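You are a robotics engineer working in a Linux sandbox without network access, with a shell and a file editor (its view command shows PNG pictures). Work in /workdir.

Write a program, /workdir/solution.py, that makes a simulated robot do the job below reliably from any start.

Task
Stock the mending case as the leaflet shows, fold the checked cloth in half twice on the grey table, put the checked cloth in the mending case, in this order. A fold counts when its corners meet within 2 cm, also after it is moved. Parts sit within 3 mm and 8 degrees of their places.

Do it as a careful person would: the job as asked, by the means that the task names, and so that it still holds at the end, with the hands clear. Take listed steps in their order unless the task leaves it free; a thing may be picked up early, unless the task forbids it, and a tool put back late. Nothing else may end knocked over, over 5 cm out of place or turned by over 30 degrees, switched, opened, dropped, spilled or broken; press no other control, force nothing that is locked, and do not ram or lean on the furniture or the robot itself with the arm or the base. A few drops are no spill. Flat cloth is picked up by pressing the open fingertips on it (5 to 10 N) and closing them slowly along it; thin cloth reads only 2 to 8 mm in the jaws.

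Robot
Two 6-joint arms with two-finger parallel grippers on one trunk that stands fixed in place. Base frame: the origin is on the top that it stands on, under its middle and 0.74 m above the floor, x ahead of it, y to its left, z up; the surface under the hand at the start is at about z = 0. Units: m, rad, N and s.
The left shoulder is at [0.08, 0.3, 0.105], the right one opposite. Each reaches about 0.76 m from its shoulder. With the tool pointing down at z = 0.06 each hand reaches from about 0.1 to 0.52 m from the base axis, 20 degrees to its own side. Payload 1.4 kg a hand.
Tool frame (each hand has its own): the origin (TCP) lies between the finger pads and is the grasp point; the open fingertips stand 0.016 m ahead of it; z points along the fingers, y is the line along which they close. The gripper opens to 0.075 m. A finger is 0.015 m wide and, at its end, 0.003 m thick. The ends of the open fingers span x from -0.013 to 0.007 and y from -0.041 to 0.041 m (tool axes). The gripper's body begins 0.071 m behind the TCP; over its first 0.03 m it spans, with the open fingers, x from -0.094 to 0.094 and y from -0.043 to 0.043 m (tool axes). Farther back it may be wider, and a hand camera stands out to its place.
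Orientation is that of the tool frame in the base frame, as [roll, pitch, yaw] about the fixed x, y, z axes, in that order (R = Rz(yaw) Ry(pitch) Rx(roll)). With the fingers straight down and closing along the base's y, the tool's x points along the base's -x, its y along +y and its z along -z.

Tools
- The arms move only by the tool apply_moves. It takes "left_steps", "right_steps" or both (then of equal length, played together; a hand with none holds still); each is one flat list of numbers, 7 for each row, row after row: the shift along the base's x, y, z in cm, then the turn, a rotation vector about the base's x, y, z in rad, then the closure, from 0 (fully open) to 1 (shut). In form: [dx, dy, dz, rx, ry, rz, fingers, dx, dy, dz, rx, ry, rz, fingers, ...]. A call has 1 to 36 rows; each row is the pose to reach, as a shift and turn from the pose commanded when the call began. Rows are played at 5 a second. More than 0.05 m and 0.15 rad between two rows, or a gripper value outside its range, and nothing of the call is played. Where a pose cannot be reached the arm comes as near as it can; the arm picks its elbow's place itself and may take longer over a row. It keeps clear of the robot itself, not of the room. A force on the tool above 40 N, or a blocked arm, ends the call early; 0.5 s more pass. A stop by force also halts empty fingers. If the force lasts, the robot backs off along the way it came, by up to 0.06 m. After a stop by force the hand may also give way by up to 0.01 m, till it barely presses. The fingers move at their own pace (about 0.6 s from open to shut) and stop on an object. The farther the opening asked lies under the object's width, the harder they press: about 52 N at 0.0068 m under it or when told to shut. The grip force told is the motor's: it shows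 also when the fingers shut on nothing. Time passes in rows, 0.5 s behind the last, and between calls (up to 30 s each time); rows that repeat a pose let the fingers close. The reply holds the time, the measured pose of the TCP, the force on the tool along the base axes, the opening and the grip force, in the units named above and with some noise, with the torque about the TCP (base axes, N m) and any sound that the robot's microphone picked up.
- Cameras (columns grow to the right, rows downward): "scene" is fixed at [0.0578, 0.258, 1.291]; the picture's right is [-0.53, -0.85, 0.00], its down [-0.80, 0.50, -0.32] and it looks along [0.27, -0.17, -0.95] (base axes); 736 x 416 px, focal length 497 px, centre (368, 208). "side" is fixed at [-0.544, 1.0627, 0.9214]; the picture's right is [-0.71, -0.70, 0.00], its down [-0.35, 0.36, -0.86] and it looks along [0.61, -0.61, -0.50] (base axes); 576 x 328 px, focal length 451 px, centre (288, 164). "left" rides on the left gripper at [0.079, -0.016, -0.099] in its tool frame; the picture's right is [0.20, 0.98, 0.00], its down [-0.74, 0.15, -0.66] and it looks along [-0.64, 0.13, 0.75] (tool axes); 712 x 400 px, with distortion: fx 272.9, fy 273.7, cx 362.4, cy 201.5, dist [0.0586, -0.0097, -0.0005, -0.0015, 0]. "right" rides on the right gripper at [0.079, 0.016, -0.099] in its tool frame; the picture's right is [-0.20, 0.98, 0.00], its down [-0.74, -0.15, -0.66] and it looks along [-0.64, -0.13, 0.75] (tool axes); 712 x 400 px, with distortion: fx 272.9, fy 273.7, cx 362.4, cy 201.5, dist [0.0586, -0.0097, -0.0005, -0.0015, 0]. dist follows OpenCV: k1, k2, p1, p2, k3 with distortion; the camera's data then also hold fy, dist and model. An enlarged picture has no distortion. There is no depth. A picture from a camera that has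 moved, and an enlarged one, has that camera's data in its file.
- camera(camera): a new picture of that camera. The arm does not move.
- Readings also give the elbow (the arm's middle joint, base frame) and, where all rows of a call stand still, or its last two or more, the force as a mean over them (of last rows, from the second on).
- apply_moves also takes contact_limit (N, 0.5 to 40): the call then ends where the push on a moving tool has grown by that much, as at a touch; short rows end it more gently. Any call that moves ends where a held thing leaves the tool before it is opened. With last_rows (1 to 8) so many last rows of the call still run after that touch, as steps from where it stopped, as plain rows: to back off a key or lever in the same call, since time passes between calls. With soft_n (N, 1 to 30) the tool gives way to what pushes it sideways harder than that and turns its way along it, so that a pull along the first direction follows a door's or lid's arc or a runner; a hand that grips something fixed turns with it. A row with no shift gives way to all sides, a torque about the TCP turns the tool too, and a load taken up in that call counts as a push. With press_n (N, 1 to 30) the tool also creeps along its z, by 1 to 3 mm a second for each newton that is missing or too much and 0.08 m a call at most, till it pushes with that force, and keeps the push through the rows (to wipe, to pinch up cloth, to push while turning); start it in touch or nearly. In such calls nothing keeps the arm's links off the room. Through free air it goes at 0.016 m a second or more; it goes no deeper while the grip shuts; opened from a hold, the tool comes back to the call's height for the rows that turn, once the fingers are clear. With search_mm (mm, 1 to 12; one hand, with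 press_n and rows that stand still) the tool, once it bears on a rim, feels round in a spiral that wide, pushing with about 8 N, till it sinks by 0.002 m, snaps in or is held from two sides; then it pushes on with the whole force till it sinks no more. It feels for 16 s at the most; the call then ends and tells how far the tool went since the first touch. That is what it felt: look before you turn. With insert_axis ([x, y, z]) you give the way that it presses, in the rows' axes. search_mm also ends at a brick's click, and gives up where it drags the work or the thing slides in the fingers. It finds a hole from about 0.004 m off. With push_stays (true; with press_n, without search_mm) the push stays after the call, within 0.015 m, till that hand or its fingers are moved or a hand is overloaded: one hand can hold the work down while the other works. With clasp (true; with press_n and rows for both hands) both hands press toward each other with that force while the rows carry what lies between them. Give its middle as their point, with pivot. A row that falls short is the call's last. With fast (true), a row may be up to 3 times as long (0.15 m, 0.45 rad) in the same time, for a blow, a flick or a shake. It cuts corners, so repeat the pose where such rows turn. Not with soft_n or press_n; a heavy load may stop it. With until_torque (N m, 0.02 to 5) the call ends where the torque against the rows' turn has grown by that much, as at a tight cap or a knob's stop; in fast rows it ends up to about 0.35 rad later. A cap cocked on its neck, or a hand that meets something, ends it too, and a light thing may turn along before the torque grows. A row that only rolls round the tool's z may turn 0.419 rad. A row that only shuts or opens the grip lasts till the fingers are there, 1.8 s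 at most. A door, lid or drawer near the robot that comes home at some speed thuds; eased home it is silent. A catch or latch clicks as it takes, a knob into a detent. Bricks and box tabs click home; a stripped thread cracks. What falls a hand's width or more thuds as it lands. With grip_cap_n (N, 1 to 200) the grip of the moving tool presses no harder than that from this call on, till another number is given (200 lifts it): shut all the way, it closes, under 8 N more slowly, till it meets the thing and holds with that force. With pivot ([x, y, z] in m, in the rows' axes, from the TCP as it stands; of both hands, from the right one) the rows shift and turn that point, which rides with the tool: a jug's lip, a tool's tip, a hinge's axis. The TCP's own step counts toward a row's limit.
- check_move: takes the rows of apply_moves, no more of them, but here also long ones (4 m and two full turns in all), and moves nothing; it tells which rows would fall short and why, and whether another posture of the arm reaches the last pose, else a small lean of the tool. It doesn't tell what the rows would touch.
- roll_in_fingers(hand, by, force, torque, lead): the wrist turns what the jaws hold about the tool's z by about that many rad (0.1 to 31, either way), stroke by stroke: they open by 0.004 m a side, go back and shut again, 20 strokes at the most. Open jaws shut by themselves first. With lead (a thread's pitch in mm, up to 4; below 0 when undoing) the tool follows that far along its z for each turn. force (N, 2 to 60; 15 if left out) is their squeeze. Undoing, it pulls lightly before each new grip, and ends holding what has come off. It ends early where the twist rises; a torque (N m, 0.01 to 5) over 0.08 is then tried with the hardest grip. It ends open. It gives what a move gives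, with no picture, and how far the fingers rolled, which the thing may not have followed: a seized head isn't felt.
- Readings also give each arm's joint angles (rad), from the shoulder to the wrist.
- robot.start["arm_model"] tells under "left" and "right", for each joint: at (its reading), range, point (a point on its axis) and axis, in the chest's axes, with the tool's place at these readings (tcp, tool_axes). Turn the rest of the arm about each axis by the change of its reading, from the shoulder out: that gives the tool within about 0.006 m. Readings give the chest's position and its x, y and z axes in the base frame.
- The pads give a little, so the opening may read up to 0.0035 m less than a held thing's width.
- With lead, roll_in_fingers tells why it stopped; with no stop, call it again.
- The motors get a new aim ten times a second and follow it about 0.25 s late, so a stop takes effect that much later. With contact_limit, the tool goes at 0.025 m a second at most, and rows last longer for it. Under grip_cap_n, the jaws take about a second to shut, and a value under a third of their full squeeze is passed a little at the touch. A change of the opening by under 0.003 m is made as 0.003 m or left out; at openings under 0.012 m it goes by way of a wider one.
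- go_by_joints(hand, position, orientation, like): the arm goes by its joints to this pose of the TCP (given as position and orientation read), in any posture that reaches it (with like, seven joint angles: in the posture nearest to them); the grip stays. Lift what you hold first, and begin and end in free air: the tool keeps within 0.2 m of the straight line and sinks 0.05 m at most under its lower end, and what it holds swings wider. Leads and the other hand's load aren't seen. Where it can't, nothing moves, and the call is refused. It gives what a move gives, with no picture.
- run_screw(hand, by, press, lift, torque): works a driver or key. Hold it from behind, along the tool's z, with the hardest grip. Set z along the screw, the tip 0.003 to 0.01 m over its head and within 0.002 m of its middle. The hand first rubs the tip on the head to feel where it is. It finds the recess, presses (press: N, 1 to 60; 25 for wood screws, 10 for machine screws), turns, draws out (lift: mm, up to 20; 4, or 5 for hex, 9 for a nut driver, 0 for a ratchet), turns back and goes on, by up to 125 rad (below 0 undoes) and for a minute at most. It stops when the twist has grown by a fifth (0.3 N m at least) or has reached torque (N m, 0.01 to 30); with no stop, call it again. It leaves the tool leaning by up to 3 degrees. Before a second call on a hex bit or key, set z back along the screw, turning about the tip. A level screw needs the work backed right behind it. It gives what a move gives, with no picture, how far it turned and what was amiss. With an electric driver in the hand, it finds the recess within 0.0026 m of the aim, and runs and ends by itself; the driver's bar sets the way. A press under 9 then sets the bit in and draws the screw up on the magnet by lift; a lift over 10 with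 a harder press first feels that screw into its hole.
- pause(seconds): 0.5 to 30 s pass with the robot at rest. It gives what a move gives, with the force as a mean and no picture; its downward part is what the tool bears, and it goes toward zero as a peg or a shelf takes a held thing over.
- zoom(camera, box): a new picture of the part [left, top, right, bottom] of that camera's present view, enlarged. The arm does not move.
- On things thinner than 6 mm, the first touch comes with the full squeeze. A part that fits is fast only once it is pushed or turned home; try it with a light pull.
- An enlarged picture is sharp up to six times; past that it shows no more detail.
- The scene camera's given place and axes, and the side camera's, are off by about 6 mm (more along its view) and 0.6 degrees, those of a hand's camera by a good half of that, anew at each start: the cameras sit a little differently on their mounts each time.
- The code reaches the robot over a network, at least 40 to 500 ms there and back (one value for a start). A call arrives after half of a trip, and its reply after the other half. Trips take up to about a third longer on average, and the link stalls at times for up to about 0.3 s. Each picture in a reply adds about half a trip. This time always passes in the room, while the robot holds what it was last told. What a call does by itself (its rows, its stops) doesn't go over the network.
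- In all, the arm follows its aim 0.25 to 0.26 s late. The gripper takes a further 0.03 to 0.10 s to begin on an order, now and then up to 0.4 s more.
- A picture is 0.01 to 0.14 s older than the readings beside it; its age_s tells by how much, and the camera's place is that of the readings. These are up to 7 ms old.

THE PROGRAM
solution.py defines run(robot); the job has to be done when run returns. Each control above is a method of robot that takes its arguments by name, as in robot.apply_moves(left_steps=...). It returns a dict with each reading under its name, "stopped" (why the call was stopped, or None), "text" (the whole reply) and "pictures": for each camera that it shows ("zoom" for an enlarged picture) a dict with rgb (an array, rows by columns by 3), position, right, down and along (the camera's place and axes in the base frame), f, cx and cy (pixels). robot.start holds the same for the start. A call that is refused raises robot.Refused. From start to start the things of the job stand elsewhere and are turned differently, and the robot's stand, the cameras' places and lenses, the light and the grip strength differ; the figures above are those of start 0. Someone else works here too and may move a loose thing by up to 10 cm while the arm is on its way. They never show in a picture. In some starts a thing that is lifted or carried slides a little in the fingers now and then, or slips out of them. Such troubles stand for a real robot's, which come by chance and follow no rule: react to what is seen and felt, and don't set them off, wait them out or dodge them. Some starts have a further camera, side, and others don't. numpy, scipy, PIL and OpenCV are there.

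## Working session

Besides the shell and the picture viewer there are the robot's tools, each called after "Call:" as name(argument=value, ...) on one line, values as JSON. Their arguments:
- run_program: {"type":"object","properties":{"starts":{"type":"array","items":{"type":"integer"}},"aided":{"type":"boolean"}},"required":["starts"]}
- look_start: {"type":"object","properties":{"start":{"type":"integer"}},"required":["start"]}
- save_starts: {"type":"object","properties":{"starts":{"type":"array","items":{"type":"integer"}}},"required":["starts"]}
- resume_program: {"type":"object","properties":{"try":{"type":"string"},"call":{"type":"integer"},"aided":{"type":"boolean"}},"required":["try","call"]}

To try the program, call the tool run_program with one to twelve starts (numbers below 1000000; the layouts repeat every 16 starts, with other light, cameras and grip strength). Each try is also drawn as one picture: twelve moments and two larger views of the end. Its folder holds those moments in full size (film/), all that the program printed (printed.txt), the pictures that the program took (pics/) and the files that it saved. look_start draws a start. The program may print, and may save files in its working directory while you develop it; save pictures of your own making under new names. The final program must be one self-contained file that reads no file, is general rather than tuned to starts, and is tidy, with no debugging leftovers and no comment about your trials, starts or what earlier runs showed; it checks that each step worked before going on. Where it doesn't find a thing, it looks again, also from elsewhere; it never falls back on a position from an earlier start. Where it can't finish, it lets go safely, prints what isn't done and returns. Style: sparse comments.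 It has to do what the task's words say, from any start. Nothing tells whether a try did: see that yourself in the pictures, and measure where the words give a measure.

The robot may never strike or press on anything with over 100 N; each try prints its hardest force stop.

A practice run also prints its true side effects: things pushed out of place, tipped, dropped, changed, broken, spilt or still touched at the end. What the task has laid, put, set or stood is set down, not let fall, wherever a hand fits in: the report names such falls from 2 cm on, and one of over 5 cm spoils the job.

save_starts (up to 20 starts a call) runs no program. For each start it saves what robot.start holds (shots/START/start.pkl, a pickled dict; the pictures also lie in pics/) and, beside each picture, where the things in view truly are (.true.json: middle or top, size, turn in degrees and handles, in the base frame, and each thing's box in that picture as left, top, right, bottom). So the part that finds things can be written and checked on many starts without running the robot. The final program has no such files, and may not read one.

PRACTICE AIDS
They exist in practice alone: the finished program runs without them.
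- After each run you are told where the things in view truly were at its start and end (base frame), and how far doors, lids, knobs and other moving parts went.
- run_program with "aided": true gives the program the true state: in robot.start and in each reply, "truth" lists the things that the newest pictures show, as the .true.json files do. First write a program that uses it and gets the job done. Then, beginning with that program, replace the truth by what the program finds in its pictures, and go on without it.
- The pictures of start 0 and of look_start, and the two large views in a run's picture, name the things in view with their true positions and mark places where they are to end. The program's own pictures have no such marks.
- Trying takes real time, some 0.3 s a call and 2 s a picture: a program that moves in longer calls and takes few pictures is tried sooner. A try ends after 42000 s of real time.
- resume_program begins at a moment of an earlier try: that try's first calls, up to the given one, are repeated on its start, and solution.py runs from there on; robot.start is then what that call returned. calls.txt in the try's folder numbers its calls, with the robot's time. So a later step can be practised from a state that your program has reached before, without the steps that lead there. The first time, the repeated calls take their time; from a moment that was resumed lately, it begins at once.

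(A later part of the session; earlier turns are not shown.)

```bash
cd /workdir && cat src/5_robot.py
```

```text
# --------------------------------------------------------------- the robot

PLAY = np.array([.003, .0015, .0015, .005, .005, .005])
STIFFNESS = np.array([80, 80, 80, 10, 10, 10])
QUIVER = np.array([.004, .012, -.011, .011, .005, 0])
BULK = np.array([[-.005, 0, -.012, .045], [-.04, 0, -.065, .065], [-.044, 0, -.13, .04],
                 [.03, 0, -.11, .025], [.088, 0, -.11, .035]])


def picture_frame(picture):
    axes = np.array([picture['right'], picture['down'], picture['along']]).T
    return pose(picture['position'], Rotation.from_matrix(axes).as_matrix())


def screened(points, eye, centres, radii):
    """Which points lie behind any of the balls."""
    along = unit(points - eye) @ (centres - eye).T
    aside = norm(centres - eye) ** 2 - along ** 2
    return ((aside < radii ** 2) & (along > 0) & (along < norm(points - eye)[:, None])).any(1)


class Camera:
    def __init__(self, rig, name):
        self.rig, self.name = rig, name
        picture = rig.call('camera', camera=name)['pictures'][name]
        self.frame, self.size = picture_frame(picture), np.array(picture['rgb'].shape[1::-1])
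        self.focal, self.centre = picture['f'], np.array([picture['cx'], picture['cy']])
        self.cast = tint(grey_of(picture['rgb'])) - TABLE_TINT

    def pixels(self, local):
        return self.centre + self.focal * local[..., :2] / np.maximum(local[..., 2:], .005)

    def take(self, frame, screens, points=None):
        """A view of the points, or of all that the camera sees, and the frame given with it."""
        middle = half = self.size / 2
        if points is not None:
            pixels = np.clip(self.pixels(apply(inverse(frame), points)), 0, self.size)
            half = half * max((np.ptp(pixels, axis=0) / self.size).max(), 1 / 6)
            middle = np.clip((pixels.min(0) + pixels.max(0)) / 2, half, self.size - half)
        box = np.r_[middle - half, middle + half].round().astype(int).tolist()
        picture = self.rig.call('zoom', camera=self.name, box=box)['pictures']['zoom']
        view = View(picture['rgb'], picture['f'], (picture['cx'], picture['cy']), frame, self.cast, screens)
        return view, picture_frame(picture)


class Arm:
    """One arm. Poses are true ones; only aim, the commanded pose, is in the motors' terms."""

    def __init__(self, rig, side):
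        self.rig, self.room, self.side, self.root = rig, rig.room, side, ROOTS[side]
        self.camera = Camera(rig, side)
        self.take_reading()
        self.aim = self.read_pose
        self.mount = self.given_mount = inverse(self.aim) @ self.camera.frame
        self.offsets = np.zeros(6)
        self.opening = OPEN
        self.held, self.halted = None, False
        self.mirror = np.array([1, 1 if side == 'right' else -1, 1, 1])

    def read(self, key):
        return np.array(self.rig.reading[f'{self.side}_{key}'], float)

    def take_reading(self):
        self.read_pose = pose(self.read('position'), Rotation.from_euler('xyz', self.read('orientation')).as_matrix())

    def read_joints(self):
        return backward(ROOTS[self.side], self.read_pose)

    def true_joints(self, read_pose):
        joints = backward(ROOTS[self.side], read_pose) + self.offsets
        return joints + sag(joints)

    @property
    def joints(self):
        return self.true_joints(self.read_pose)

    @property
    def tool(self):
        return forward(self.root, self.joints)

    @property
    def goal(self):
        return forward(self.root, self.true_joints(self.aim))

    @property
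    def gap(self):
        return float(self.read('finger_gap'))

    @property
    def other(self):
        return self.rig.left if self is self.rig.right else self.rig.right

    def outward(self, point):
        return unit(flat(point - place(self.root)))

    def reaches(self, tools, margin=.015):
        return in_range(backward(self.root, tools) - self.offsets, margin)

    def aim_for(self, tools):
        joints = backward(self.root, np.array(tools))
        return forward(ROOTS[self.side], joints - sag(joints - sag(joints)) - self.offsets)

    def look(self, points=None):
        fingers = [[[x, side * (self.gap / 2 + y), z] for x, z in FINGER for y in (0, finger_thickness(z))]
                   for side in (1, -1)]
        body = grid([-.098, 0], [-.06, .06], [-.064, -.09])
        screens = [apply(inverse(self.mount), corners) for corners in (*fingers, body)]
        view, given = self.camera.take(self.tool @ self.mount, screens, points)
        self.read_pose = given @ inverse(self.given_mount)
        view.frame = self.tool @ self.mount
        keep(view, self.camera)  #D
        return view

    def bulk(self, joints):
        """Centres and radii of a few large balls that hold the whole arm."""
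        sets = (*LINK_BALLS, BULK)
        centres = [apply(frame, balls[:, :3]) for frame, balls in zip(links(self.root, joints), sets)]
        return np.concatenate(centres, -2), np.vstack(sets)[:, 3]

    def apart(self, joints, other_joints):
        (mine, radii), (theirs, _) = self.bulk(joints), self.other.bulk(other_joints)
        return (norm(mine[..., None, :] - theirs[..., None, :, :]) - radii - radii[:, None]).min((-1, -2))

    def clearance(self, tools, gap=None, held=None, without=None, alone=False):
        """The least room round the arm at each tool pose; -1 where it is out of reach."""
        joints = backward(self.root, np.array(tools))
        reached = in_range(joints - self.offsets)
        room = np.full(len(joints), -1.)
        if not reached.any():
            return room
        frames = links(self.root, joints[reached])
        hand = np.vstack([finger_balls(max(self.gap, self.opening) if gap is None else gap),
                          HAND_BALLS * self.mirror])
        if held is not None:
            hand = np.vstack([hand, held.balls()])
        sets = (*LINK_BALLS, hand)
        points = np.concatenate([apply(frame, balls[:, :3]) for frame, balls in zip(frames, sets)], 1)
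        around = np.minimum(self.room.distance(points, without), points[..., 2] + .004) - np.vstack(sets)[:, 3]
        near = [around.min(1), self_clearance(self.side, joints[reached], hand),
                self_clearance(self.side, joints[reached] - self.offsets, hand) - .002]
        if not alone:
            near.append(self.apart(joints[reached], self.other.joints))
        room[reached] = np.min(near, 0)
        return room

    def sweep(self, stops):
        """Closely spaced tool poses on a way through the stops along which the joints turn evenly."""
        way = [stops[:1]]
        for start, end in zip(stops, stops[1:]):
            first, last = backward(self.root, np.array([start, end]))
            count = int((abs(last - first) * [.4, .4, .4, .3, .2, .13]).sum() / .012) + 2
            tools = forward(self.root, np.linspace(first, last, count))
            tools[:, 2, 3] = np.maximum(tools[:, 2, 3], np.linspace(start[2, 3], end[2, 3], count))
            way.append(tools[1:])
        return np.concatenate(way)

    def raised(self, tool, height):
        """A reachable pose above the tool, leaning out or drawn in where it has to be."""
        outward = self.outward(place(tool))
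        choices = np.array([nudged(tool, np.r_[height * Z - pull * outward, lean * np.cross(outward, Z)])
                            for pull in (0, .02, .05, .1) for lean in (0, .15, .3, .5, .8)])
        return next(iter(choices[self.reaches(choices, .03)]), tool)

    def ways(self, start, end):
        yield [start, end]
        for height in (.05, .07, .09, .11, .13, .16, .2):
            yield [start, *(self.raised(tool, max(height - tool[2, 3], 0)) for tool in (start, end)), end]
        ends = backward(self.root, np.array([start, end]))
        for spread in np.linspace(.1, .7, 120):
            first, last = forward(self.root, ends + self.rig.random.normal(0, spread, (2, 6)) * [1, 1, 1, 1, .3, 1])
            yield [start, self.raised(first, .04), self.raised(last, .04), end]

    def travel(self, end, margin=.014):
        """Go to a pose through free air."""
        start = self.tool
        at_ends = self.clearance([start, end], held=self.held)
        at_ends = np.maximum(at_ends * (at_ends > -1), [-.06, -.01]) - .002
        for stops in self.ways(start, end):
            if (self.clearance(stops[1:], held=self.held) < min(0, *at_ends)).any():
                continue
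            way = self.sweep(stops)
            gone = np.r_[0, np.cumsum(norm(np.diff(place(way), axis=0)))]
            needed = np.minimum(margin, np.minimum(at_ends[0] + .15 * gone, at_ends[1] + .15 * (gone[-1] - gone)))
            if (self.clearance(way, held=self.held) >= needed)[gone > .004].all() and self.rig.allows({self: paced(way)}):
                return self.follow(paced(way))
        raise Trouble(f'the {self.side} arm has no free way')

    def steps(self, aims, openings):
        turns = rotvec(aims @ inverse(self.aim))
        for last, turn in zip(turns, turns[1:]):
            if norm(turn - last) > PI:
                turn -= 2 * PI * unit(turn)
        rows = np.c_[100 * (place(aims) - place(self.aim)), turns, np.clip(1 - openings / OPEN, 0, 1)]
        return {f'{self.side}_steps': rows.ravel().tolist()}

    def follow(self, tools, openings=None, **options):
        return self.rig.play({self: (tools, openings)}, **options)

    def glide(self, end, step=.015, **options):
        return self.follow(line(self.goal, end, step) + [end], **options)

    def withdraw(self, distance=.055):
        """Draw the hand back along its fingers, or lift it where that is out of reach."""
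        end = backed(self.goal, distance)
        free = self.reaches(end, 0) and self.rig.allows({self: [end]})
        self.glide(end if free else self.raised(self.goal, distance), .01)

    def quiver(self, tools, strengths):
        """Follow the poses with a small shake of all joints, which cancels their friction."""
        shake = np.outer(strengths * (-1) ** np.arange(len(tools)), QUIVER)
        self.follow([*forward(self.root, backward(self.root, np.array(tools)) + shake), tools[-1], tools[-1]])

    def settle(self, end, step=.015):
        way = line(self.goal, end, step)
        self.quiver(way + [end] * 8, np.r_[np.zeros(len(way)), np.linspace(1.9, .5, 8)])

    def pressing(self, tool, force, push=0 * Z):
        """The pose to command so that the soft joints press the fingertips down with this force, and push them aside."""
        joints = backward(self.root, tool)
        levers = (tip(forward(self.root, joints + 1e-4 * np.eye(6))) - tip(tool)) / 1e-4
        return forward(self.root, joints + levers @ (push - force * Z) / STIFFNESS)

    def leaning(self, tools):
        """The poses, smoothly leant outward about the fingertips where they are out of reach."""
        leans, rows = np.arange(0, 1.2, .03), np.arange(len(tools))
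        axes = np.cross(self.outward(tip(np.array(tools))), Z)
        needed = np.array([leans[self.reaches(swung(tool, np.outer(leans, axis)), .04).argmax()]
                           for tool, axis in zip(tools, axes)])
        needed = (needed - .05 * abs(rows[:, None] - rows)).max(1)
        return [swung(tool, lean * axis) for tool, lean, axis in zip(tools, needed, axes)]

    def set_opening(self, opening, rows=2, **options):
        start = min(self.gap, OPEN) if self.opening < self.gap - .002 else self.opening
        openings = np.r_[np.linspace(start, opening, rows + 1)[1:], opening, opening]
        return self.follow([self.goal] * len(openings), openings, **options)

    def retake_aim(self):
        """Command the present pose anew: pressing and stops leave the commanded one uncertain."""
        self.aim, self.halted = self.read_pose, False
        with suppress(Trouble):
            self.rig.call('go_by_joints', hand=self.side, position=self.read('position').tolist(),
                          orientation=self.read('orientation').tolist(), like=self.read('joint angles').tolist())

    def viewpoints(self, target, distances, count=400, margin=.02):
        """Free tool poses from which the camera has the target in front of the fingers."""
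        draw = self.rig.random.uniform
        yaw = heading(self.outward(target)) + draw(-1.9, 1.9, count) * draw(.2, 1, count)
        tilts = rot(draw(-.4, .4, (count, 3)) * [1, 1, 0])
        matrices = tilts @ hand_down(yaw, draw(-.35, .35, count))
        sight = place(self.mount) + np.outer(draw(*distances, count), self.mount[:3, :3] @ unit(Z - .33 * Y))
        tools = pose(target - (matrices @ sight[..., None])[..., 0], matrices)
        return tools[self.clearance(tools, held=self.held) > margin]

    def sees(self, tools, points):
        """Which points the camera has in view, beside the fingers, at each tool pose."""
        shares = self.camera.pixels(apply(inverse(tools @ self.mount), points)) / self.camera.size
        across, down = abs(shares[..., 0] - .5), shares[..., 1]
        return (across < .45) & (down > .06) & (down < .38 + across)

    def effort(self, tools):
        return abs(backward(self.root, tools) - self.joints) @ [1, 1, .7, .5, .5, .3]

    def gets_to(self, tool):
        try:
            self.travel(tool)
        except Trouble:
            if self.halted:
                if self.held:
                    raise
                self.retake_aim()
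            return False
        return True

    def go_to_any(self, tools):
        if not any(map(self.gets_to, tools[:8])):
            raise Trouble(f'the {self.side} arm cannot get there')

    def stand_aside(self, points):
        """Leave the scene camera's sight of the points, and the room above them."""
        joints = np.array([[swing, *posture, 0, 0] for swing in span(1.8, .15) for posture in
                           ((-.5, .15, -.6), (-.9, .35, -.45), (-.3, -.3, -.7), (.1, .1, -.9))])
        tools = np.concatenate([[self.tool], forward(self.root, joints)])
        tools = tools[self.clearance(tools, held=self.held) > .03]
        eyes = place(self.rig.scene.frame), points.mean(0) + 9 * Z
        hidden = [sum(screened(points, eye, centres, radii + spare).mean() for eye, spare in zip(eyes, (.015, .08)))
                  for centres, radii in map(self.bulk, backward(self.root, tools))]
        tools = tools[np.argsort(np.array(hidden) + .002 * self.effort(tools))]
        if len(tools) and self.effort(tools[0]) > .01:
            self.go_to_any(tools)

    def calibrate(self, sightings):
        """Fit joint offsets, camera mount and root to pairs of joint readings and camera frames."""
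        readings, cameras = map(np.array, zip(*sightings))
        doubt = np.r_[[.04] * 6, [.004] * 3, [.006] * 3, .02, .02, .005, .012, .012, 1e-4]

        def model(unknown):
            return unknown[:6], nudged(self.given_mount, unknown[6:12]), nudged(ROOTS[self.side], unknown[12:])

        def misses(shares):
            offsets, mount, root = model(shares * doubt)
            miss = backward(root, cameras @ inverse(mount)) - readings - offsets - sag(readings + offsets)
            miss = np.nan_to_num(miss / PLAY, nan=50)
            return np.r_[(miss / (1 + (norm(miss)[:, None] / 6) ** 2) ** .4).ravel(), shares]
        fit = least_squares(misses, np.zeros(18))
        self.offsets, self.mount, self.root = model(fit.x * doubt)
        dev('calibrated', self.side, fit.x * doubt * 1000, 'rms', np.sqrt((fit.fun[:-18].reshape(-1, 6) ** 2).mean(0)) * PLAY * 1000, level=1 if len(sightings) > 8 else 2)  #D


def strides(way, step, turn):
    """How many such steps or turns lie between each pose and the next."""
    return np.maximum(norm(np.diff(place(way), axis=0)) / step, norm(rotvec(way[1:] @ inverse(way[:-1]))) / turn)


def paced(way):
    """Rows along closely spaced poses, slow at both ends."""
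    gone = np.r_[0, np.cumsum(strides(way, .035, .12) + 1e-9)]
    count = int(gone[-1]) + 4
    speeds = np.minimum(np.minimum(np.arange(count) + 1, count - np.arange(count)), 4)
    marks = np.interp(np.cumsum(speeds) / speeds.sum() * gone[-1], gone, np.arange(len(way)))
    places = np.array([np.interp(marks, np.arange(len(way)), axis) for axis in place(way).T]).T
    turns = Slerp(np.arange(len(way)), Rotation.from_matrix(way[:, :3, :3]))(marks)
    return [*pose(places, turns.as_matrix()), way[-1]]


class Rig:
    """The robot with its arms and cameras."""

    def __init__(self, robot):
        self.robot, self.reading, self.room = robot, robot.start, Room()
        self.random = np.random.default_rng(0)
        self.scene = Camera(self, 'scene')
        self.left, self.right = self.arms = Arm(self, 'left'), Arm(self, 'right')

    def call(self, control, **arguments):
        try:
            reply = getattr(self.robot, control)(**arguments)
        except self.robot.Refused as refusal:
            dev('REFUSED', control, str(refusal))  #D
            raise Trouble(f'the robot refused {control}: {refusal}') from None
        if 'right_position' in reply:
            self.reading = reply
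            for arm in self.arms:
                arm.take_reading()
        note_call(self, control, arguments, reply)  #D
        return reply

    def allows(self, ways):
        """Whether the robot's own check passes the hands' lists of poses."""
        steps = {}
        for arm, tools in ways.items():
            tools = np.array(tools)[np.unique(np.linspace(0, len(tools) - 1, 30).astype(int))]
            steps.update(arm.steps(arm.aim_for(tools), np.full(len(tools), arm.opening)))
        text = self.call('check_move', **steps)['text']
        dev('check', text[:200], level=2 if 'fall short' in text else 3)  #D
        return 'fall short' not in text

    def play(self, plans, **options):
        """Play poses and openings, given for each arm that moves."""
        ways = {arm: np.array([arm.goal, *tools]) for arm, (tools, _) in plans.items()}
        splits = 1 + np.max([strides(way, .045, .14) for way in ways.values()], 0).astype(int)
        rows, count = {}, splits.sum()
        for arm, (_, openings) in plans.items():
            tools = [tool for ends in zip(ways[arm], ways[arm][1:], splits) for tool in line(*ends[:2], 1, PI, ends[2])]
            if np.isnan(backward(arm.root, np.array(tools))).any():
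                raise Trouble(f'the {arm.side} arm is too short')
            dev_room(arm, tools)  #D
            rows[arm] = arm.aim_for(tools), np.repeat(np.broadcast_to(arm.opening if openings is None else openings, len(splits)), splits)
        for some in np.array_split(np.arange(count), -(-count // 24)):
            steps = {}
            for arm, (aims, openings) in rows.items():
                steps.update(arm.steps(aims[some], openings[some]))
            reply = self.call('apply_moves', **steps, **options)
            short, fault = 'out of reach' in reply['text'], None
            for arm, (aims, openings) in rows.items():
                arm.aim, arm.opening = aims[some[-1]], openings[some[-1]]
                if reply['stopped'] or short and norm(place(arm.aim) - place(arm.read_pose)) > .015:
                    arm.aim, arm.halted = arm.read_pose, True
                    fault = reply['stopped'] or f'the {arm.side} arm fell short'
            if fault:
                raise Stopped(fault)

    def carry(self, ways, step=.012, opening=None):
        """Move the hands in step through their lists of poses."""
        rows = {arm: [arm.goal] for arm in ways}
        for stops in zip(*ways.values()):
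            count = max(len(line(rows[arm][-1], stop, step, .07)) for arm, stop in zip(ways, stops))
            for arm, stop in zip(ways, stops):
                rows[arm] += line(rows[arm][-1], stop, 1, PI, count)
        self.play({arm: (arm.leaning(tools[1:] + tools[-1:]), opening) for arm, tools in rows.items()})

    def look(self, points=None):
        """A view from the scene camera with the arms masked out."""
        screens = [ring(centre, radius, 10)[0] for arm in self.arms for centres, radii in [arm.bulk(arm.joints)]
                   for centre, radius in zip(apply(inverse(self.scene.frame), centres), radii)]
        view, _ = self.scene.take(self.scene.frame, screens, points)
        keep(view, self.scene)  #D
        return view


def varied(arm, tools, seen):
    """The tool poses, first those whose posture differs most from the postures seen."""
    joints = backward(arm.root, tools)
    novelty = np.min([norm((joints - old) * [1.5, 1.5, 1, 1, 1.5, .45]) for old in seen], 0)
    return tools[np.argsort(.12 * arm.effort(tools) - novelty)]


def calibrate_on_case(arm, centre):
    """Calibrate an arm on views of the case, taken from all over the area round centre."""
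    case, draw = arm.room.case, arm.rig.random.uniform
    board = apply(case, grid([0, .06], [-.1, 0, .1], [BOARD]))
    sightings, postures = [], []
    arm.set_opening(.015)
    for _ in range(22):
        places = centre + draw([-.15, -.18, .125 if len(sightings) < 3 else .105], [.15, .18, .19], (2500, 3))
        yaws = heading(board.mean(0) + .1 * arm.outward(centre) - places) + draw(-2, 2, 2500)
        tools = pose(places, rot(draw(-.4, .4, (2500, 3)) * [1, 1, 0]) @ hand_down(yaws, draw(-.3, .7, 2500)))
        tools = tools[arm.sees(tools, board).all(1)]
        tools = tools[arm.clearance(tools) > .035]
        arm.go_to_any(varied(arm, tools, postures) if postures else tools[np.argsort(arm.effort(tools))])
        postures.append(arm.joints)
        view = arm.look(apply(case, rectangle(-.05, .3, .14, 0)) if len(sightings) > 2 else None)
        camera = fit_case(view, spot_case(view, case) if len(sightings) < 5 else case, .008)
        if camera is not None:
            sightings.append((arm.read_joints(), case @ camera))
            arm.calibrate(sightings)
        if len(sightings) == 11:
            break
    if len(sightings) < 5:
        raise Trouble(f'the {arm.side} hand does not see the case well enough')


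def learn_room(rig):
    """Find table, leaflet and case, and calibrate the scene camera and both arms on the case."""
    room = rig.room

    def find_furniture(view):
        (room.table, _), (leaflet, merit) = find_table(view), find_leaflet(view)
        room.leaflet = leaflet if merit > .35 else None
        dev('table', place(room.table), 'leaflet', place(leaflet), merit)  #D

    find_furniture(rig.look())
    for sideways in (-.25, 0, -.45, .25):
        area = grid(np.linspace(.18, .55, 8), sideways + span(.24, .04), [0])
        for arm in rig.arms:
            arm.stand_aside(area)
        overview = rig.look()
        room.case = find_case(overview)
        if room.case is not None:
            break
    else:
        raise Trouble('the mending case was not found')
    from_scene = fit_case(rig.look(apply(room.case, rectangle(-.05, .32, .14, 0))), room.case, .006)
    if from_scene is not None:
        seen = rig.scene.frame @ inverse(from_scene)
        room.case = pose(place(room.case), rot(heading(seen[:3, 0]) * Z))
        overview.frame = rig.scene.frame = room.case @ from_scene
    find_furniture(overview)
    calibrate_on_case(rig.left, apply(room.case, [.06, .34, 0]))
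    rig.left.stand_aside(grid(np.linspace(.1, .55, 8), np.linspace(-.4, .35, 12), [0]))
    calibrate_on_case(rig.right, apply(room.case, [.07, -.05, 0]))
    # So far all frames share the scene camera's error.
    error = np.mean([place(arm.root) - place(ROOTS[arm.side]) for arm in rig.arms], 0)
    for frame in (room.case, room.table, room.leaflet, rig.scene.frame, rig.left.root, rig.right.root):
        if frame is not None:
            frame[:2, 3] -= error[:2]


def follow_case(rig):
    """Look whether the case has been moved; if so, what it holds has moved with it."""
    room = rig.room
    area = apply(room.case, grid(np.linspace(-.03, .3, 8), span(.14, .035), [0]))
    with suppress(Trouble):
        for arm in rig.arms:
            arm.stand_aside(area)
    view = rig.look(area + .8 * (area - area.mean(0)))
    camera = fit_case(view, room.case, .002, room.parts)
    if camera is None:
        shift, _ = best_fitting(lambda frames: case_likeness(view, room.case @ frames),
                                (span(.112, .007), span(.112, .007), span(.5, .05)), (span(.008, .002), span(.008, .002), span(.05, .01)))
        view.frame = room.case @ inverse(room.case @ shift) @ view.frame
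        camera = fit_case(view, room.case, .006, room.parts)
    if camera is not None:
        seen = rig.scene.frame @ inverse(camera)
        motion = pose(flat(place(seen)), rot(heading(seen[:3, 0]) * Z)) @ inverse(room.case)
        dev('NOTE case moved', norm(apply(motion, area) - area).max() * 1000)  #D
        if norm(apply(motion, area) - area).max() > .006:
            for part in room.parts:
                if room.grounded(part.foot)[2] > 0:
                    part.foot = apply(motion, part.foot)
            room.case = motion @ room.case
    else: dev('NOTE case not fitted')  #D
```

```bash
cd /workdir && cat > t84.py <<'E'
from devlib import *
run=sys.argv[1]; name=sys.argv[2]; gap=SHAPES[name].width; case=pose(eval(sys.argv[3])); lo,hi=int(sys.argv[4]),int(sys.argv[5])
fs=sorted(glob.glob(f'runs/{run}/pics/*_zoom.png'),key=lambda f:int(f.split('/')[-1].split('_')[0]))
num=lambda f:int(f.split('/')[-1].split('_')[0])
for a,b in zip(fs,fs[1:]):
    if not(lo<=num(a)<=hi and num(b)==num(a)+1): continue
    va,vb=picview(a,gap=gap),picview(b,gap=gap)
    if va.focal<vb.focal*1.3: continue
    va.cast=vb.cast
    tool=va.frame@inverse(CAMERA)
    sl=grid(span(.012,.001),span(.6,.05),np.arange(-.01,.03,.001)); axes=rot(sl*Y)@-Z
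    feet=sl*[1,0,1]-axes*SHAPES[name].height/2
    g=best_guess(va.reduced(.5),name,apply(tool,feet),axes@tool[:3,:3].T); p=fit_part(va,g,.0003,.02)
    cam=fit_case(vb,spot_case(vb,case),.008,[p])
    if cam is None: print(num(a),'no fit'); continue
    c=vb.frame@inverse(cam); q=p.moved(inverse(c))
    print(num(a),'in tool',p.moved(inverse(tool)),'off',np.round((q.foot-SEATS[name][:3])*1000,1),np.round(q.axis,3),'case',np.round(place(c)*1000,1),'tool',np.round(place(tool)*1000,1))
E
python3 t84.py 162_start310 teal "[.261,-.142,0]" 480 510; python3 t84.py 162_start310 "needle tube" "[.261,-.142,0]" 440 460;  python3 t84.py 162_start309 "tape measure" "[.261,-.142,0]" 170 200
```

```text
484 in tool teal[-3.2  0.3 33.7][-0.1  -0.   -0.99]0.74 off [ 0.4  0.5 10. ] [ 0.023 -0.002  1.   ] case [ 266.6 -137.7    2. ] tool [ 258.6 -136.9   79.1]
487 in tool teal[-5.8 -0.5 39.3][-0.14 -0.01 -0.99]0.67 off [-2.2 -0.9  9.4] [ 0.506 -0.136  0.852] case [ 263.7 -139.1   -1.6] tool [ 269.6 -144.8   80.1]
491 in tool teal[-4.9 -0.  37.5][-0.13 -0.01 -0.99]0.71 off [-4.4 -1.4  2.2] [ 0.573 -0.16   0.804] case [ 262.5 -138.8   -2.8] tool [ 269.7 -146.1   68.6]
495 in tool teal[-4.6 -0.  39.9][-0.18 -0.02 -0.98]0.57 off [-4.4  0.6 -7.2] [ 0.607 -0.185  0.773] case [ 262.3 -138.7   -2.5] tool [ 270.9 -144.3   61.5]
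498 in tool teal[-4.9 -0.2 37.7][-0.13 -0.01 -0.99]0.59 off [-3.1  0.1 -5.5] [ 0.573 -0.167  0.802] case [ 262.3 -138.7   -2.8] tool [ 270.9 -144.3   61.2]
501 in tool teal[-4.8 -0.  37.3][-0.13 -0.01 -0.99]0.62 off [-2.7  0.5 -5.2] [ 0.571 -0.206  0.795] case [ 263.1 -138.5   -4.8] tool [ 271.9 -145.    58.8]
504 in tool teal[-4.9 -0.  37.4][-0.13 -0.01 -0.99]0.62 off [-2.   0.7 -5.7] [ 0.581 -0.24   0.777] case [ 260.4 -139.2   -7.1] tool [ 270.6 -146.2   55.7]
507 in tool teal[-3.7  0.1 30. ][-0.01 -0.01 -1.  ]0.58 off [ -1.9   0.4 -11.3] [ 0.52  -0.233  0.822] case [ 255.9 -137.5   -7.8] tool [ 265.2 -143.8   42. ]
445 no fit
448 no fit
452 no fit
455 in tool needle tube[-27.6   1.   30.9][ 0.61  0.02 -0.8 ]0.48 off [21.6 18.4 -2.5] [-0.541 -0.419  0.729] case [ 269.8 -136.4    1. ] tool [305.6 -94.2  51.4]
173 in tool tape measure[-6.   0.2 35.6][-0.14  0.02 -0.99]0.50 off [ 9.2 -0.7  6.5] [0.044 0.022 0.999] case [ 258.2 -136.5    2.7] tool [ 301.9 -223.5   52.6]
176 in tool tape measure[-5.   0.6 34.6][-0.16  0.01 -0.99]0.44 off [ 4.4 -1.2 -8.6] [0.058 0.035 0.998] case [ 258.  -136.7    2.8] tool [ 298.2 -223.3   36.5]
180 in tool tape measure[-6.3  0.1 36.4][-0.15  0.02 -0.99]0.46 off [ 8.3 -1.3 -9.2] [0.009 0.042 0.999] case [ 258.  -137.     2.5] tool [ 299.1 -223.5   37.4]
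184 in tool tape measure[-3.6 -0.3 35.1][-0.22  0.04 -0.97]0.42 off [  7.5  -2.1 -12.2] [0.069 0.081 0.994] case [ 258.2 -137.6    2.6] tool [ 301.  -223.7   33.2]
187 in tool tape measure[-3.3 -0.1 34.7][-0.22  0.04 -0.97]0.46 off [  7.1  -1.9 -12. ] [0.065 0.075 0.995] case [ 258.  -137.5    2.5] tool [ 300.7 -223.6   32.9]
192 in tool tape measure[-6.1  0.1 35.8][-0.13  0.02 -0.99]0.46 off [ 11.6  -0.8 -12.7] [-0.015  0.037  0.999] case [ 258.  -137.4    2.5] tool [ 302.4 -223.1   33.2]
195 in tool tape measure[-6.2  0.3 35.8][-0.13  0.01 -0.99]0.37 off [ 11.8  -0.6 -12.7] [-0.028  0.032  0.999] case [ 258.5 -138.1    2.1] tool [ 302.6 -223.9   32.6]
198 in tool tape measure[-15.6   0.1  30.9][ 0.44  0.01 -0.9 ]0.38 off [19.3  1.1 -8.5] [-0.56  -0.081  0.825] case [ 258.4 -137.8    1.8] tool [ 301.8 -223.5   30.3]
```

```bash
cd /workdir && cat > t85.py <<'E'
import sys,glob,cv2,numpy as np
run=sys.argv[1]; ims=[]
for n in sys.argv[2:]:
    f=glob.glob(f'runs/{run}/pics/{int(n):03d}_*.png')[0]; im=cv2.resize(cv2.imread(f),(534,300)); cv2.putText(im,n,(5,18),0,.6,(0,255,255),1); ims.append(im)
while len(ims)%3: ims.append(0*ims[0])
cv2.imwrite('v/a.png',np.vstack([np.hstack(ims[i:i+3]) for i in range(0,len(ims),3)]))
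E
python3 t85.py 162_start310 475 477 480 484 485 487
```

```text
(no output)
```

View /workdir/v/a.png

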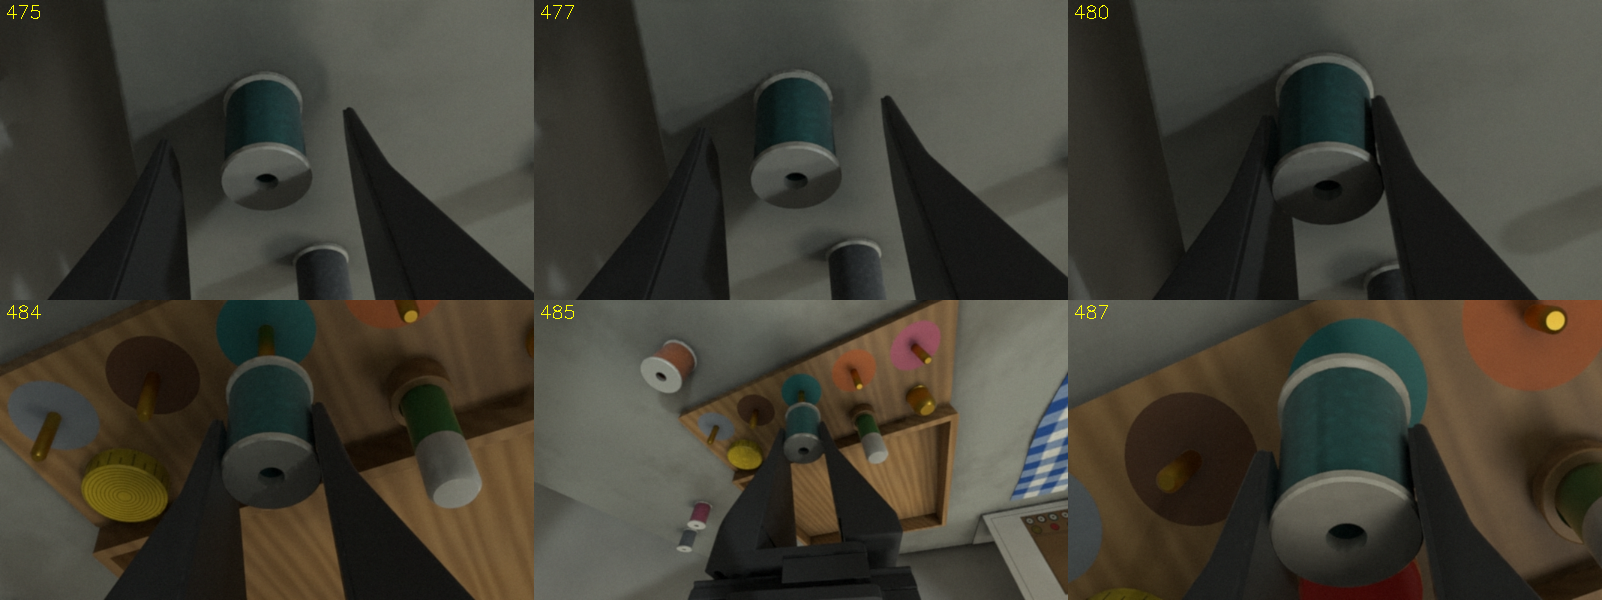

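```bash
cd /workdir && cat > t86.py <<'E'
from devlib import *
st=state('163_start310/state_teal.pkl'); arm=st.arm
def view(n,gap=.0235):
    f=glob.glob(f'runs/162_start310/pics/{n}_*.png')[0]; v=picview(f,cast=arm.camera.cast,gap=None)
    fingers = [[[x, side * (gap / 2 + y), z] for x, z in FINGER for y in (0, finger_thickness(z))] for side in (1, -1)]
    return View(v.rgb,v.focal,v.centre,arm.mount.copy(),v.cast,[apply(inverse(arm.mount),c) for c in fingers])
held=Part('teal',np.array([.002,0,.036]),unit(np.array([-.1,0,-1])))
for n in (480,484,487,491,495):
    v=view(n)
    fitted=fit_part(v,held,3e-5,.001)
    slides = grid(span(.012, .0015), span(.6, .075), span(.018, .0015))
    axes = rot(slides * Y) @ held.axis
    feet = held.middle + slides * [1, 0, 1] - axes * held.shape.height / 2
    r=v.reduced(2000 / v.scale(fitted.middle))
    guess = best_guess(r, held.name, feet, axes)
    m=part_merit(r,held.shape,feet,axes).reshape(17,17,-1).max((0,2))
    print(n,fitted,'| guess',guess,'|',[fit_part(v, each, .0003, .02) for each in (fitted, guess)]); print(m.round(2))
    if n==480: held=fitted
E
python3 t86.py; W=170 ./lg 163_start310 "held teal|in case teal"
```

```text
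480 teal[ 1.9  0.1 35.9][-0.1  0.  -1. ]0.24 | guess teal[-6.7  0.  36.1][ 0.41  0.   -0.91]0.33 | [teal[ 0.9  0.  35.6][-0.07 -0.01 -1.  ]0.24, teal[-7.2 -0.2 35.9][ 0.46  0.04 -0.88]0.40]
[0.31 0.33 0.28 0.23 0.22 0.22 0.21 0.29 0.32 0.32 0.28 0.25 0.25 0.23 0.23 0.25 0.25]
484 teal[ 0.4 -0.3 34.9][-0.1  0.  -1. ]0.35 | guess teal[-3.8  0.1 34.5][ 0.41  0.   -0.91]0.35 | [teal[-0.1 -0.4 33.7][-0.1 -0.  -1. ]0.71, teal[-3.6  0.8 35. ][ 0.43  0.04 -0.9 ]0.40]
[0.35 0.35 0.3  0.31 0.28 0.25 0.26 0.33 0.34 0.33 0.27 0.23 0.22 0.22 0.2  0.19 0.22]
487 teal[ 2.2  0.1 36.2][-0.1 -0.  -1. ]0.23 | guess teal[ 0.1  0.1 42.9][ 0.27  0.   -0.96]0.41 | [teal[ 2.1  0.3 36.6][-0.1  -0.01 -1.  ]0.31, teal[ 0.6  0.5 43.3][ 0.24  0.02 -0.97]0.46]
[0.37 0.38 0.36 0.41 0.39 0.3  0.3  0.37 0.38 0.39 0.36 0.33 0.33 0.38 0.41 0.4  0.38]
491 teal[ 1.3 -0.1 35.5][-0.1 -0.  -1. ]0.25 | guess teal[ 0.4  0.1 32.9][-0.1  0.  -1. ]0.46 | [teal[-0.1 -0.4 33.8][-0.1 -0.  -1. ]0.78, teal[ 0.7 -0.1 32. ][-0.09 -0.   -1.  ]0.97]
[0.35 0.37 0.35 0.29 0.31 0.32 0.33 0.44 0.46 0.45 0.4  0.37 0.31 0.3  0.32 0.32 0.31]
495 teal[ 2.   0.1 36. ][-0.1  0.  -1. ]0.21 | guess teal[-4.1  0.1 45.5][ 0.34  0.   -0.94]0.49 | [teal[ 1.9  0.5 36.1][-0.09 -0.03 -1.  ]0.26, teal[-3.3  1.1 45.8][ 0.31 -0.02 -0.95]0.42]
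[0.37 0.38 0.49 0.41 0.32 0.31 0.32 0.41 0.45 0.43 0.39 0.35 0.34 0.35 0.34 0.31 0.31]
355 465s in case teal[-1.5 1.3 49.3][0.02 -0. 1. ]0.89 off [-1.5 1.3 15.3] drift [-0.3644 0.3247 0.172 ]
358 468s in case teal[-1.3 0.3 37.1][0. 0. 1.]0.87 off [-1.2937 0.3097 3.0882] drift [0.0319 -0.2923 0.0742]
362 475s in case teal[1.9 0.3 33.6][-0.01 -0.01 1. ]0.86 off [1.8912 0.3309 -0.397 ] drift [-0.4172 -0.2306 -0.1899]
366 481s in case teal[0.2 -0. 30.1][-0.01 -0. 1. ]0.91 off [0.2 -0. -3.9] drift [-0.4536 0.233 0.1022]
369 485s in case teal[-0.1 -0.3 10.7][-0.01 -0. 1. ]0.94 off [-0.1 -0.3 -23.3] drift [-0.5307 -0.0991 -0.1125]
```

```bash
cd /workdir && cat > t87.py <<'E'
from devlib import *
run,dv,name=sys.argv[1:4]; st=state(dv+'/state_teal.pkl'); arm=st.arm; gap=SHAPES[name].width-.001
def view(n):
    f=glob.glob(f'runs/{run}/pics/{n}_*.png')[0]; v=picview(f,cast=arm.camera.cast,gap=None)
    fingers = [[[x, side * (gap / 2 + y), z] for x, z in FINGER for y in (0, finger_thickness(z))] for side in (1, -1)]
    arm.read_pose=v.frame@inverse(arm.given_mount)
    return View(v.rgb,v.focal,v.centre,arm.tool@arm.mount,v.cast,[apply(inverse(arm.mount),c) for c in fingers])
for n in map(int,sys.argv[4:]):
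    v=view(n); T=arm.tool; held=Part(name,np.array([0,0,.016+SHAPES[name].reach]),-Z).moved(T)
    ray=unit((held.middle-v.eye)@T[:3,:3]*[1,0,1]); t=time.time()
    sl=grid(span(.012,.002),span(.6,.05),span(.015,.0005)); axes=rot(np.outer(sl[:,1],T[:3,1]))@held.axis
    feet=held.middle+(sl[:,:1]*ray+sl[:,2:]*np.cross(Y,ray))@T[:3,:3].T-axes*held.shape.height/2
    g=best_guess(v.reduced(1500/v.scale(held.middle)),name,feet,axes); p=fit_part(v,g,.002,.05)
    s=f'{n} {time.time()-t:.1f}s {g.moved(inverse(T))} {p.moved(inverse(T))}'
    if glob.glob(f'runs/{run}/pics/{n+1}_*.png'):
        vb=view(n+1); cam=fit_case(vb,st.room.case,.006,[p])
        if cam is not None:
            c=vb.frame@inverse(cam); q=p.moved(inverse(c)); s+=f' off {np.round((q.foot-SEATS[name][:3])*1000,1)} {np.round(q.axis,2)} case {np.round((place(c)-place(st.room.case))*1000,1)}'
    print(s)
E
ls runs/162_start309/pics | grep png | awk -F_ '$1>150 && $1<210 {printf "%s ", $1}'; echo; python3 t87.py 162_start309 163_start309 "tape measure" 169 173 176 180 184 187 192 195 198;  python3 t87.py 162_start310 163_start310 teal 480 484 487 491 495 498 501 504 507
```

```text
151 155 160 161 165 168 173 174 176 177 180 181 184 185 187 188 192 193 195 196 198 199 205 206 209 
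480 0.7s teal[-6.5  0.  33.9][ 0.43 -0.   -0.9 ]0.36 teal[-5.1  0.1 31.5][ 0.47  0.01 -0.88]0.40
484 0.5s teal[-8.7  0.  42.1][ 0.43 -0.   -0.9 ]0.38 teal[-7.9 -0.3 43.4][ 0.43  0.04 -0.9 ]0.47 off [ 8.4 -0.9  1.9] [-0.48  0.15  0.86] case [-0.3  0.   0.1]
487 0.5s teal[ 0.4  0.  42.7][ 0.25 -0.   -0.97]0.45 teal[ 0.3  0.4 44.1][ 0.23  0.03 -0.97]0.41 off [-6.3  1.8  7.2] [ 0.17 -0.04  0.98] case [-1.4 -0.4  0.2]
491 0.5s teal[-0.2 -0.  35.3][-0.15 -0.   -0.99]0.42 teal[ 1.  -0.  31.5][-0.08 -0.   -1.  ]0.96 off [-3.7 -0.9 10. ] [ 0.54 -0.15  0.83] case [-1.6  0.1 -0.6]
495 0.6s teal[-2.8  0.  43.5][ 0.34  0.   -0.94]0.49 teal[-1.4  1.  41.9][ 0.32 -0.01 -0.95]0.39 off [-4.9  2.7 -7.8] [ 0.16 -0.08  0.98] case [-1.6  0.5 -0.2]
498 0.5s teal[-2.8  0.  43.5][ 0.34  0.   -0.94]0.49 teal[-3.1  0.2 45.4][ 0.32  0.01 -0.95]0.34 off [ -5.3   2.1 -11.7] [ 0.16 -0.07  0.98] case [-1.7  0.5 -0.5]
501 0.5s teal[-2.   0.  41.6][ 0.34 -0.   -0.94]0.48 teal[-2.2  1.2 41.3][ 0.36 -0.02 -0.93]0.35 off [-3.5  2.9 -7.7] [ 0.13 -0.11  0.98] case [-0.8  0.8 -2.4]
504 0.6s teal[-2.8  0.  43.5][ 0.34  0.   -0.94]0.49 teal[-2.4  0.9 44.1][ 0.31 -0.   -0.95]0.42 off [ -4.    3.5 -10.6] [ 0.2  -0.14  0.97] case [-3.3  0.3 -4.4]
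507 0.5s teal[-5.9  0.  43.9][ 0.39  0.   -0.92]0.57 teal[-5.1  2.  42.7][ 0.36 -0.05 -0.93]0.30 off [ -3.7   4.8 -23. ] [ 0.18 -0.18  0.97] case [-7.   2.3 -4.9]Traceback (most recent call last):
  File "/workdir/t87.py", line 9, in <module>
    v=view(n); T=arm.tool; held=Part(name,np.array([0,0,.016+SHAPES[name].reach]),-Z).moved(T)
  File "/workdir/t87.py", line 4, in view
    f=glob.glob(f'runs/{run}/pics/{n}_*.png')[0]; v=picview(f,cast=arm.camera.cast,gap=None)
      ~~~~~~~~~~~~~~~~~~~~~~~~~~~~~~~~~~~~~~~^^^
IndexError: list index out of range
```

```bash
cd /workdir && python3 - <<'E'
s=open('t87.py').read()
s=s.replace("g=best_guess(v.reduced(1500/v.scale(held.middle)),name,feet,axes); p=fit_part(v,g,.002,.05)",
"r=v.reduced(1500/v.scale(held.middle)); G=[best_guess(r,name,feet[k],axes[k]) for k in np.array_split(np.argsort(sl[:,1]),8)]; F=[fit_part(v,g,.002,.05) for g in G]; i=np.argmax([f.merit for f in F]); g,p=G[i],F[i]; print([round(float(f.merit),2) for f in F])")
open('t87.py','w').write(s)
E
python3 t87.py 162_start309 163_start309 "tape measure" 168 173 176 180 184 187 192 195 198;  python3 t87.py 162_start310 163_start310 teal 480 484 487 495 507
```

```text
[0.39, 0.43, 0.4, 0.93, 0.93, 0.93, 0.58, 0.27]
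168 0.9s tape measure[-4.6  0.  28.9][ 0.05 -0.   -1.  ]0.70 tape measure[ 0.2 -0.  23.3][-0.09  0.   -1.  ]0.93
[0.54, 0.56, 0.34, 0.62, 0.87, 0.86, 0.54, 0.38]
173 0.9s tape measure[-3.8 -0.  29.2][-0.  0. -1.]0.68 tape measure[-0.8 -0.2 24.5][-0.08  0.01 -1.  ]0.87 off [ 3. -0. 17.] [-0.01 -0.    1.  ] case [ 0.1  0.1 -0.3]
[0.61, 0.45, 0.36, 0.45, 0.75, 0.59, 0.54, 0.32]
176 0.9s tape measure[-3.8 -0.  29.2][ 0.  0. -1.]0.66 tape measure[ 0.7  0.7 24.3][-0.14 -0.03 -0.99]0.75 off [-2.3  0.1  1. ] [ 0.05 -0.01  1.  ] case [ 0.3  0.1 -0.2]
[0.51, 0.46, 0.3, 0.62, 0.77, 0.66, 0.36, 0.36]
180 1.0s tape measure[-3.8  0.  29.2][-0. -0. -1.]0.60 tape measure[-1.1 -0.2 25. ][-0.08  0.   -1.  ]0.77 off [ 1.6 -0.3  1.4] [-0.05  0.01  1.  ] case [ 0.2 -0.1 -0.4]
[0.55, 0.37, 0.33, 0.63, 0.55, 0.61, 0.46, 0.38]
184 0.9s tape measure[-5.4  0.  28.6][ 0.1  0.  -1. ]0.67 tape measure[-1.4 -0.1 25.3][-0.07 -0.   -1.  ]0.63 off [ 3.7  0.  -2.9] [-0.07  0.01  1.  ] case [ 0.4 -0.5 -0.3]
[0.33, 0.42, 0.25, 0.67, 0.68, 0.72, 0.29, 0.34]
187 1.0s tape measure[ 1.5  0.  22.2][-0.15 -0.   -0.99]0.50 tape measure[ 3.8  0.9 20.5][-0.16 -0.02 -0.99]0.72 off [-2.1  0.   0.9] [0.02 0.   1.  ] case [ 0.1 -0.4 -0.4]
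[0.43, 0.5, 0.38, 0.74, 0.74, 0.56, 0.32, 0.38]
192 0.9s tape measure[-3.5  0.  27.2][ 0.05 -0.   -1.  ]0.65 tape measure[-1.2 -0.2 25. ][-0.07  0.   -1.  ]0.74 off [ 5.2  0.2 -2.8] [-0.07  0.01  1.  ] case [ 0.2 -0.2 -0.4]
[0.46, 0.31, 0.25, 0.67, 0.67, 0.47, 0.53, 0.35]
195 0.9s tape measure[-3.5  0.  27.2][ 0.05 -0.   -1.  ]0.65 tape measure[-1.7 -0.1 25.4][-0.06 -0.   -1.  ]0.67 off [ 5.8  0.5 -3.2] [-0.09 -0.    1.  ] case [ 0.7 -0.9 -0.7]
[0.27, 0.27, 0.41, 0.68, 0.58, 0.57, 0.31, 0.27]
198 1.0s tape measure[-6.2  0.  28.3][ 0.15  0.   -0.99]0.66 tape measure[-1.8  0.2 23.9][ 0.04 -0.   -1.  ]0.68 off [ 4.6  0.8 -3.7] [-0.18 -0.02  0.98] case [ 0.6 -0.6 -1. ]
[0.49, 0.4, 0.37, 0.95, 0.95, 0.93, 0.33, 0.43]
480 1.0s teal[-0.9  0.  26.9][-0.  0. -1.]0.25 teal[ 0.9 -0.2 28.1][-0.1   0.   -0.99]0.95
[0.47, 0.46, 0.29, 0.92, 0.92, 0.91, 0.91, 0.39]
484 1.0s teal[ 1.2  0.  28.4][ 0. -0. -1.]0.29 teal[ 0.9 -0.1 31.8][-0.09 -0.   -1.  ]0.92 off [-1.   1.3 12.8] [0. 0. 1.] case [-0.3  0.   0.1]
[0.42, 0.32, 0.41, 0.45, 0.95, 0.95, 0.56, 0.37]
487 1.0s teal[-1.   0.  35.4][-0.1  0.  -1. ]0.42 teal[ 1.  -0.  31.6][-0.09 -0.   -1.  ]0.95 off [-2.2  0.1 19. ] [ 0.46 -0.13  0.88] case [-1.4 -0.4  0.2]
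[0.43, 0.39, 0.39, 0.73, 0.94, 0.94, 0.51, 0.37]
495 1.0s teal[-0.2 -0.  35.3][-0.15 -0.   -0.99]0.43 teal[ 1.  -0.  31.5][-0.08 -0.   -1.  ]0.94 off [-2.4  0.7  2.4] [ 0.53 -0.16  0.83] case [-1.6  0.4 -0.2]
[0.32, 0.3, 0.38, 0.89, 0.62, 0.62, 0.38, 0.39]
507 1.0s teal[ 0.8 -0.  28.1][ 0.  0. -1.]0.44 teal[ 1.5 -0.1 24.1][ 0.05  0.   -1.  ]0.89 off [-0.1 -0.  -4.1] [ 0.47 -0.21  0.85] case [-7.   2.3 -4.9]
```

```bash
cd /workdir && cat > t88.py <<'E'
import glob,re,numpy as np,collections
for d in sorted(glob.glob('runs/136_*')+glob.glob('runs/142_*')+glob.glob('runs/163_*')):
    L=open(d+'/log.txt').read().split('\n'); S=collections.defaultdict(list)
    for l in L:
        m=re.match(r'(\d+) \d+s +held ([a-z ]+)\[(.*?)\]\[(.*?)\]([\d.]+)',l)
        if m: S[m[2]].append([int(m[1]),*map(float,m[3].split()),*map(float,m[4].split()),float(m[5])])
    out=[]
    for k,a in S.items():
        a=np.array(a); j=np.linalg.norm(np.diff(a[:,1:4],axis=0),axis=1)
        if j.max()>.9 or a[:,-1].min()<.6: i=j.argmax(); out.append(f"{k[:4]}@{i}/{len(a)} n{a[i+1,0]:.0f} d{np.round(a[i+1,[1,3]]-a[i,[1,3]],1)} t{a[i+1,4]-a[i,4]:.2f} m{a[0,-1]}/{a[:,-1].min()}")
    print(d[5:],'; '.join(out))
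E
python3 t88.py | tr -s ' '
```

```text
136_start16 tape@1/6 n139 d[-0.1 0. ] t0.00 m0.92/0.39; need@3/6 n220 d[0. 0.1] t0.00 m0.65/0.44
136_start17 tape@4/6 n180 d[-8.3 8.9] t-0.07 m0.76/0.36; need@0/5 n238 d[0.8 0.6] t0.00 m0.86/0.52; oran@0/8 n307 d[2.3 2.3] t0.02 m0.91/0.68
136_start18 pin @0/5 n111 d[ 0. -0.1] t0.00 m0.89/0.59; tape@3/5 n157 d[-0.1 0. ] t0.00 m0.95/0.55; need@3/5 n232 d[-0.1 0. ] t0.00 m0.71/0.44
136_start19 pin @1/5 n113 d[ 0.3 -0.9] t0.01 m0.67/0.49; tape@2/5 n151 d[0.1 0. ] t0.00 m0.98/0.54; need@3/6 n237 d[ 0.6 -0.5] t0.00 m0.67/0.5
136_start20 need@2/5 n220 d[ 0.8 -0.1] t-0.01 m0.73/0.42
136_start21 pin @0/2 n107 d[0.1 0. ] t0.00 m0.95/0.48; tape@3/6 n338 d[0.7 0.5] t-0.03 m0.96/0.46; need@0/5 n399 d[-0.1 0. ] t0.00 m0.8/0.48
136_start22 tape@2/8 n159 d[-1.6 3.4] t0.09 m0.89/0.5; thim@3/7 n254 d[-0.8 -0.5] t0.03 m0.68/0.64; need@2/5 n291 d[0. 0.] t0.00 m0.82/0.54
136_start23 pin @4/6 n124 d[0. 0.] t0.00 m0.77/0.52; tape@1/6 n151 d[0. 0.] t0.00 m0.98/0.58; need@2/5 n241 d[0.1 0. ] t0.00 m0.82/0.54
136_start24 tape@5/12 n178 d[3.3 0. ] t-0.09 m0.95/0.43; need@0/5 n260 d[0. 0.] t0.00 m0.75/0.44; brow@0/5 n443 d[ 0. -0.1] t0.00 m0.89/0.58
136_start25 pin @2/5 n116 d[-0.1 0. ] t0.00 m0.92/0.57; tape@1/5 n146 d[-1. 1.5] t0.01 m0.98/0.54; need@3/6 n221 d[0. 0.] t0.00 m0.77/0.48
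136_start26 tape@2/8 n163 d[-3.9 2.6] t0.29 m0.91/0.36; need@0/7 n247 d[0. 0.1] t0.00 m0.59/0.46
136_start27 tape@1/6 n155 d[0.1 0. ] t0.00 m0.95/0.52; thim@0/5 n258 d[1.2 0.8] t0.00 m1.0/0.88; need@0/6 n292 d[0. 0.] t0.00 m0.73/0.56
142_start32 tape@3/6 n161 d[-6.1 7.8] t0.06 m0.91/0.42; need@1/8 n233 d[0. 0.] t0.00 m0.69/0.46
142_start33 tape@2/5 n150 d[-2.5 1. ] t-0.10 m0.9/0.36; need@3/5 n225 d[0.1 0. ] t0.00 m0.84/0.52; pink@0/8 n332 d[1.7 1.4] t0.00 m0.93/0.7
142_start34 pin @1/5 n134 d[ 0. -0.1] t0.00 m0.79/0.56; tape@3/6 n177 d[-13.3 2.9] t0.58 m0.97/0.65; need@3/5 n254 d[0. 0.] t0.01 m0.77/0.5
142_start35 pin @3/6 n121 d[-0.1 0. ] t0.00 m0.79/0.43; tape@1/6 n164 d[0. 0.] t0.00 m0.86/0.59; need@5/7 n256 d[0. 0.] t0.00 m0.77/0.42
142_start36 tape@0/7 n155 d[ 0. -0.1] t0.00 m0.95/0.55; need@6/8 n266 d[ 0.4 -0.1] t0.00 m0.67/0.57
142_start37 tape@0/6 n150 d[-0.1 0. ] t0.00 m0.93/0.44; need@3/5 n236 d[0. 0.] t0.00 m0.73/0.5
142_start38 tape@2/7 n150 d[-1.4 2.3] t0.01 m0.92/0.43; thim@3/7 n202 d[-1.3 -0.9] t0.00 m0.73/0.63; need@1/6 n237 d[0. 0.] t0.00 m0.77/0.57
142_start39 pin @0/8 n108 d[0.1 0. ] t0.00 m0.78/0.52; tape@0/6 n155 d[-0.1 0. ] t0.00 m0.95/0.54; need@2/5 n238 d[0. 0.] t-0.01 m0.71/0.56
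142_start40 tape@1/8 n161 d[-1.7 2.3] t0.02 m0.93/0.47; need@3/5 n271 d[-12.8 1. ] t0.57 m0.8/0.62
142_start41 tape@2/6 n154 d[1. 0.4] t-0.04 m0.95/0.49; need@0/5 n229 d[0. 0.] t0.00 m0.67/0.34
142_start42 tape@7/13 n183 d[-3.7 -0.7] t0.29 m0.95/0.26; need@0/8 n271 d[0.1 0. ] t0.00 m0.65/0.52
142_start43 tape@2/6 n167 d[0. 0.1] t0.00 m0.97/0.54; need@0/5 n236 d[0.1 0. ] t0.00 m0.82/0.56
163_start308 tape@0/5 n160 d[-0.1 0. ] t0.00 m0.98/0.56; need@1/6 n244 d[0.1 0. ] t0.00 m0.67/0.57
163_start309 tape@0/6 n145 d[-0.5 0.8] t0.00 m0.96/0.38; need@0/8 n227 d[0. 0.] t0.00 m0.73/0.46
163_start310 tape@2/10 n220 d[14.7 -8.1] t-0.64 m0.27/0.27; need@0/7 n311 d[0. 0.] t0.00 m0.67/0.44
163_start312 tape@4/12 n175 d[-2.1 -0.4] t0.04 m0.95/0.42; need@1/5 n263 d[0. 0.] t0.00 m0.79/0.46
163_start315 tape@0/6 n148 d[-0.1 -0.1] t0.00 m0.98/0.54; need@0/7 n224 d[0. 0.] t0.00 m0.63/0.54
```

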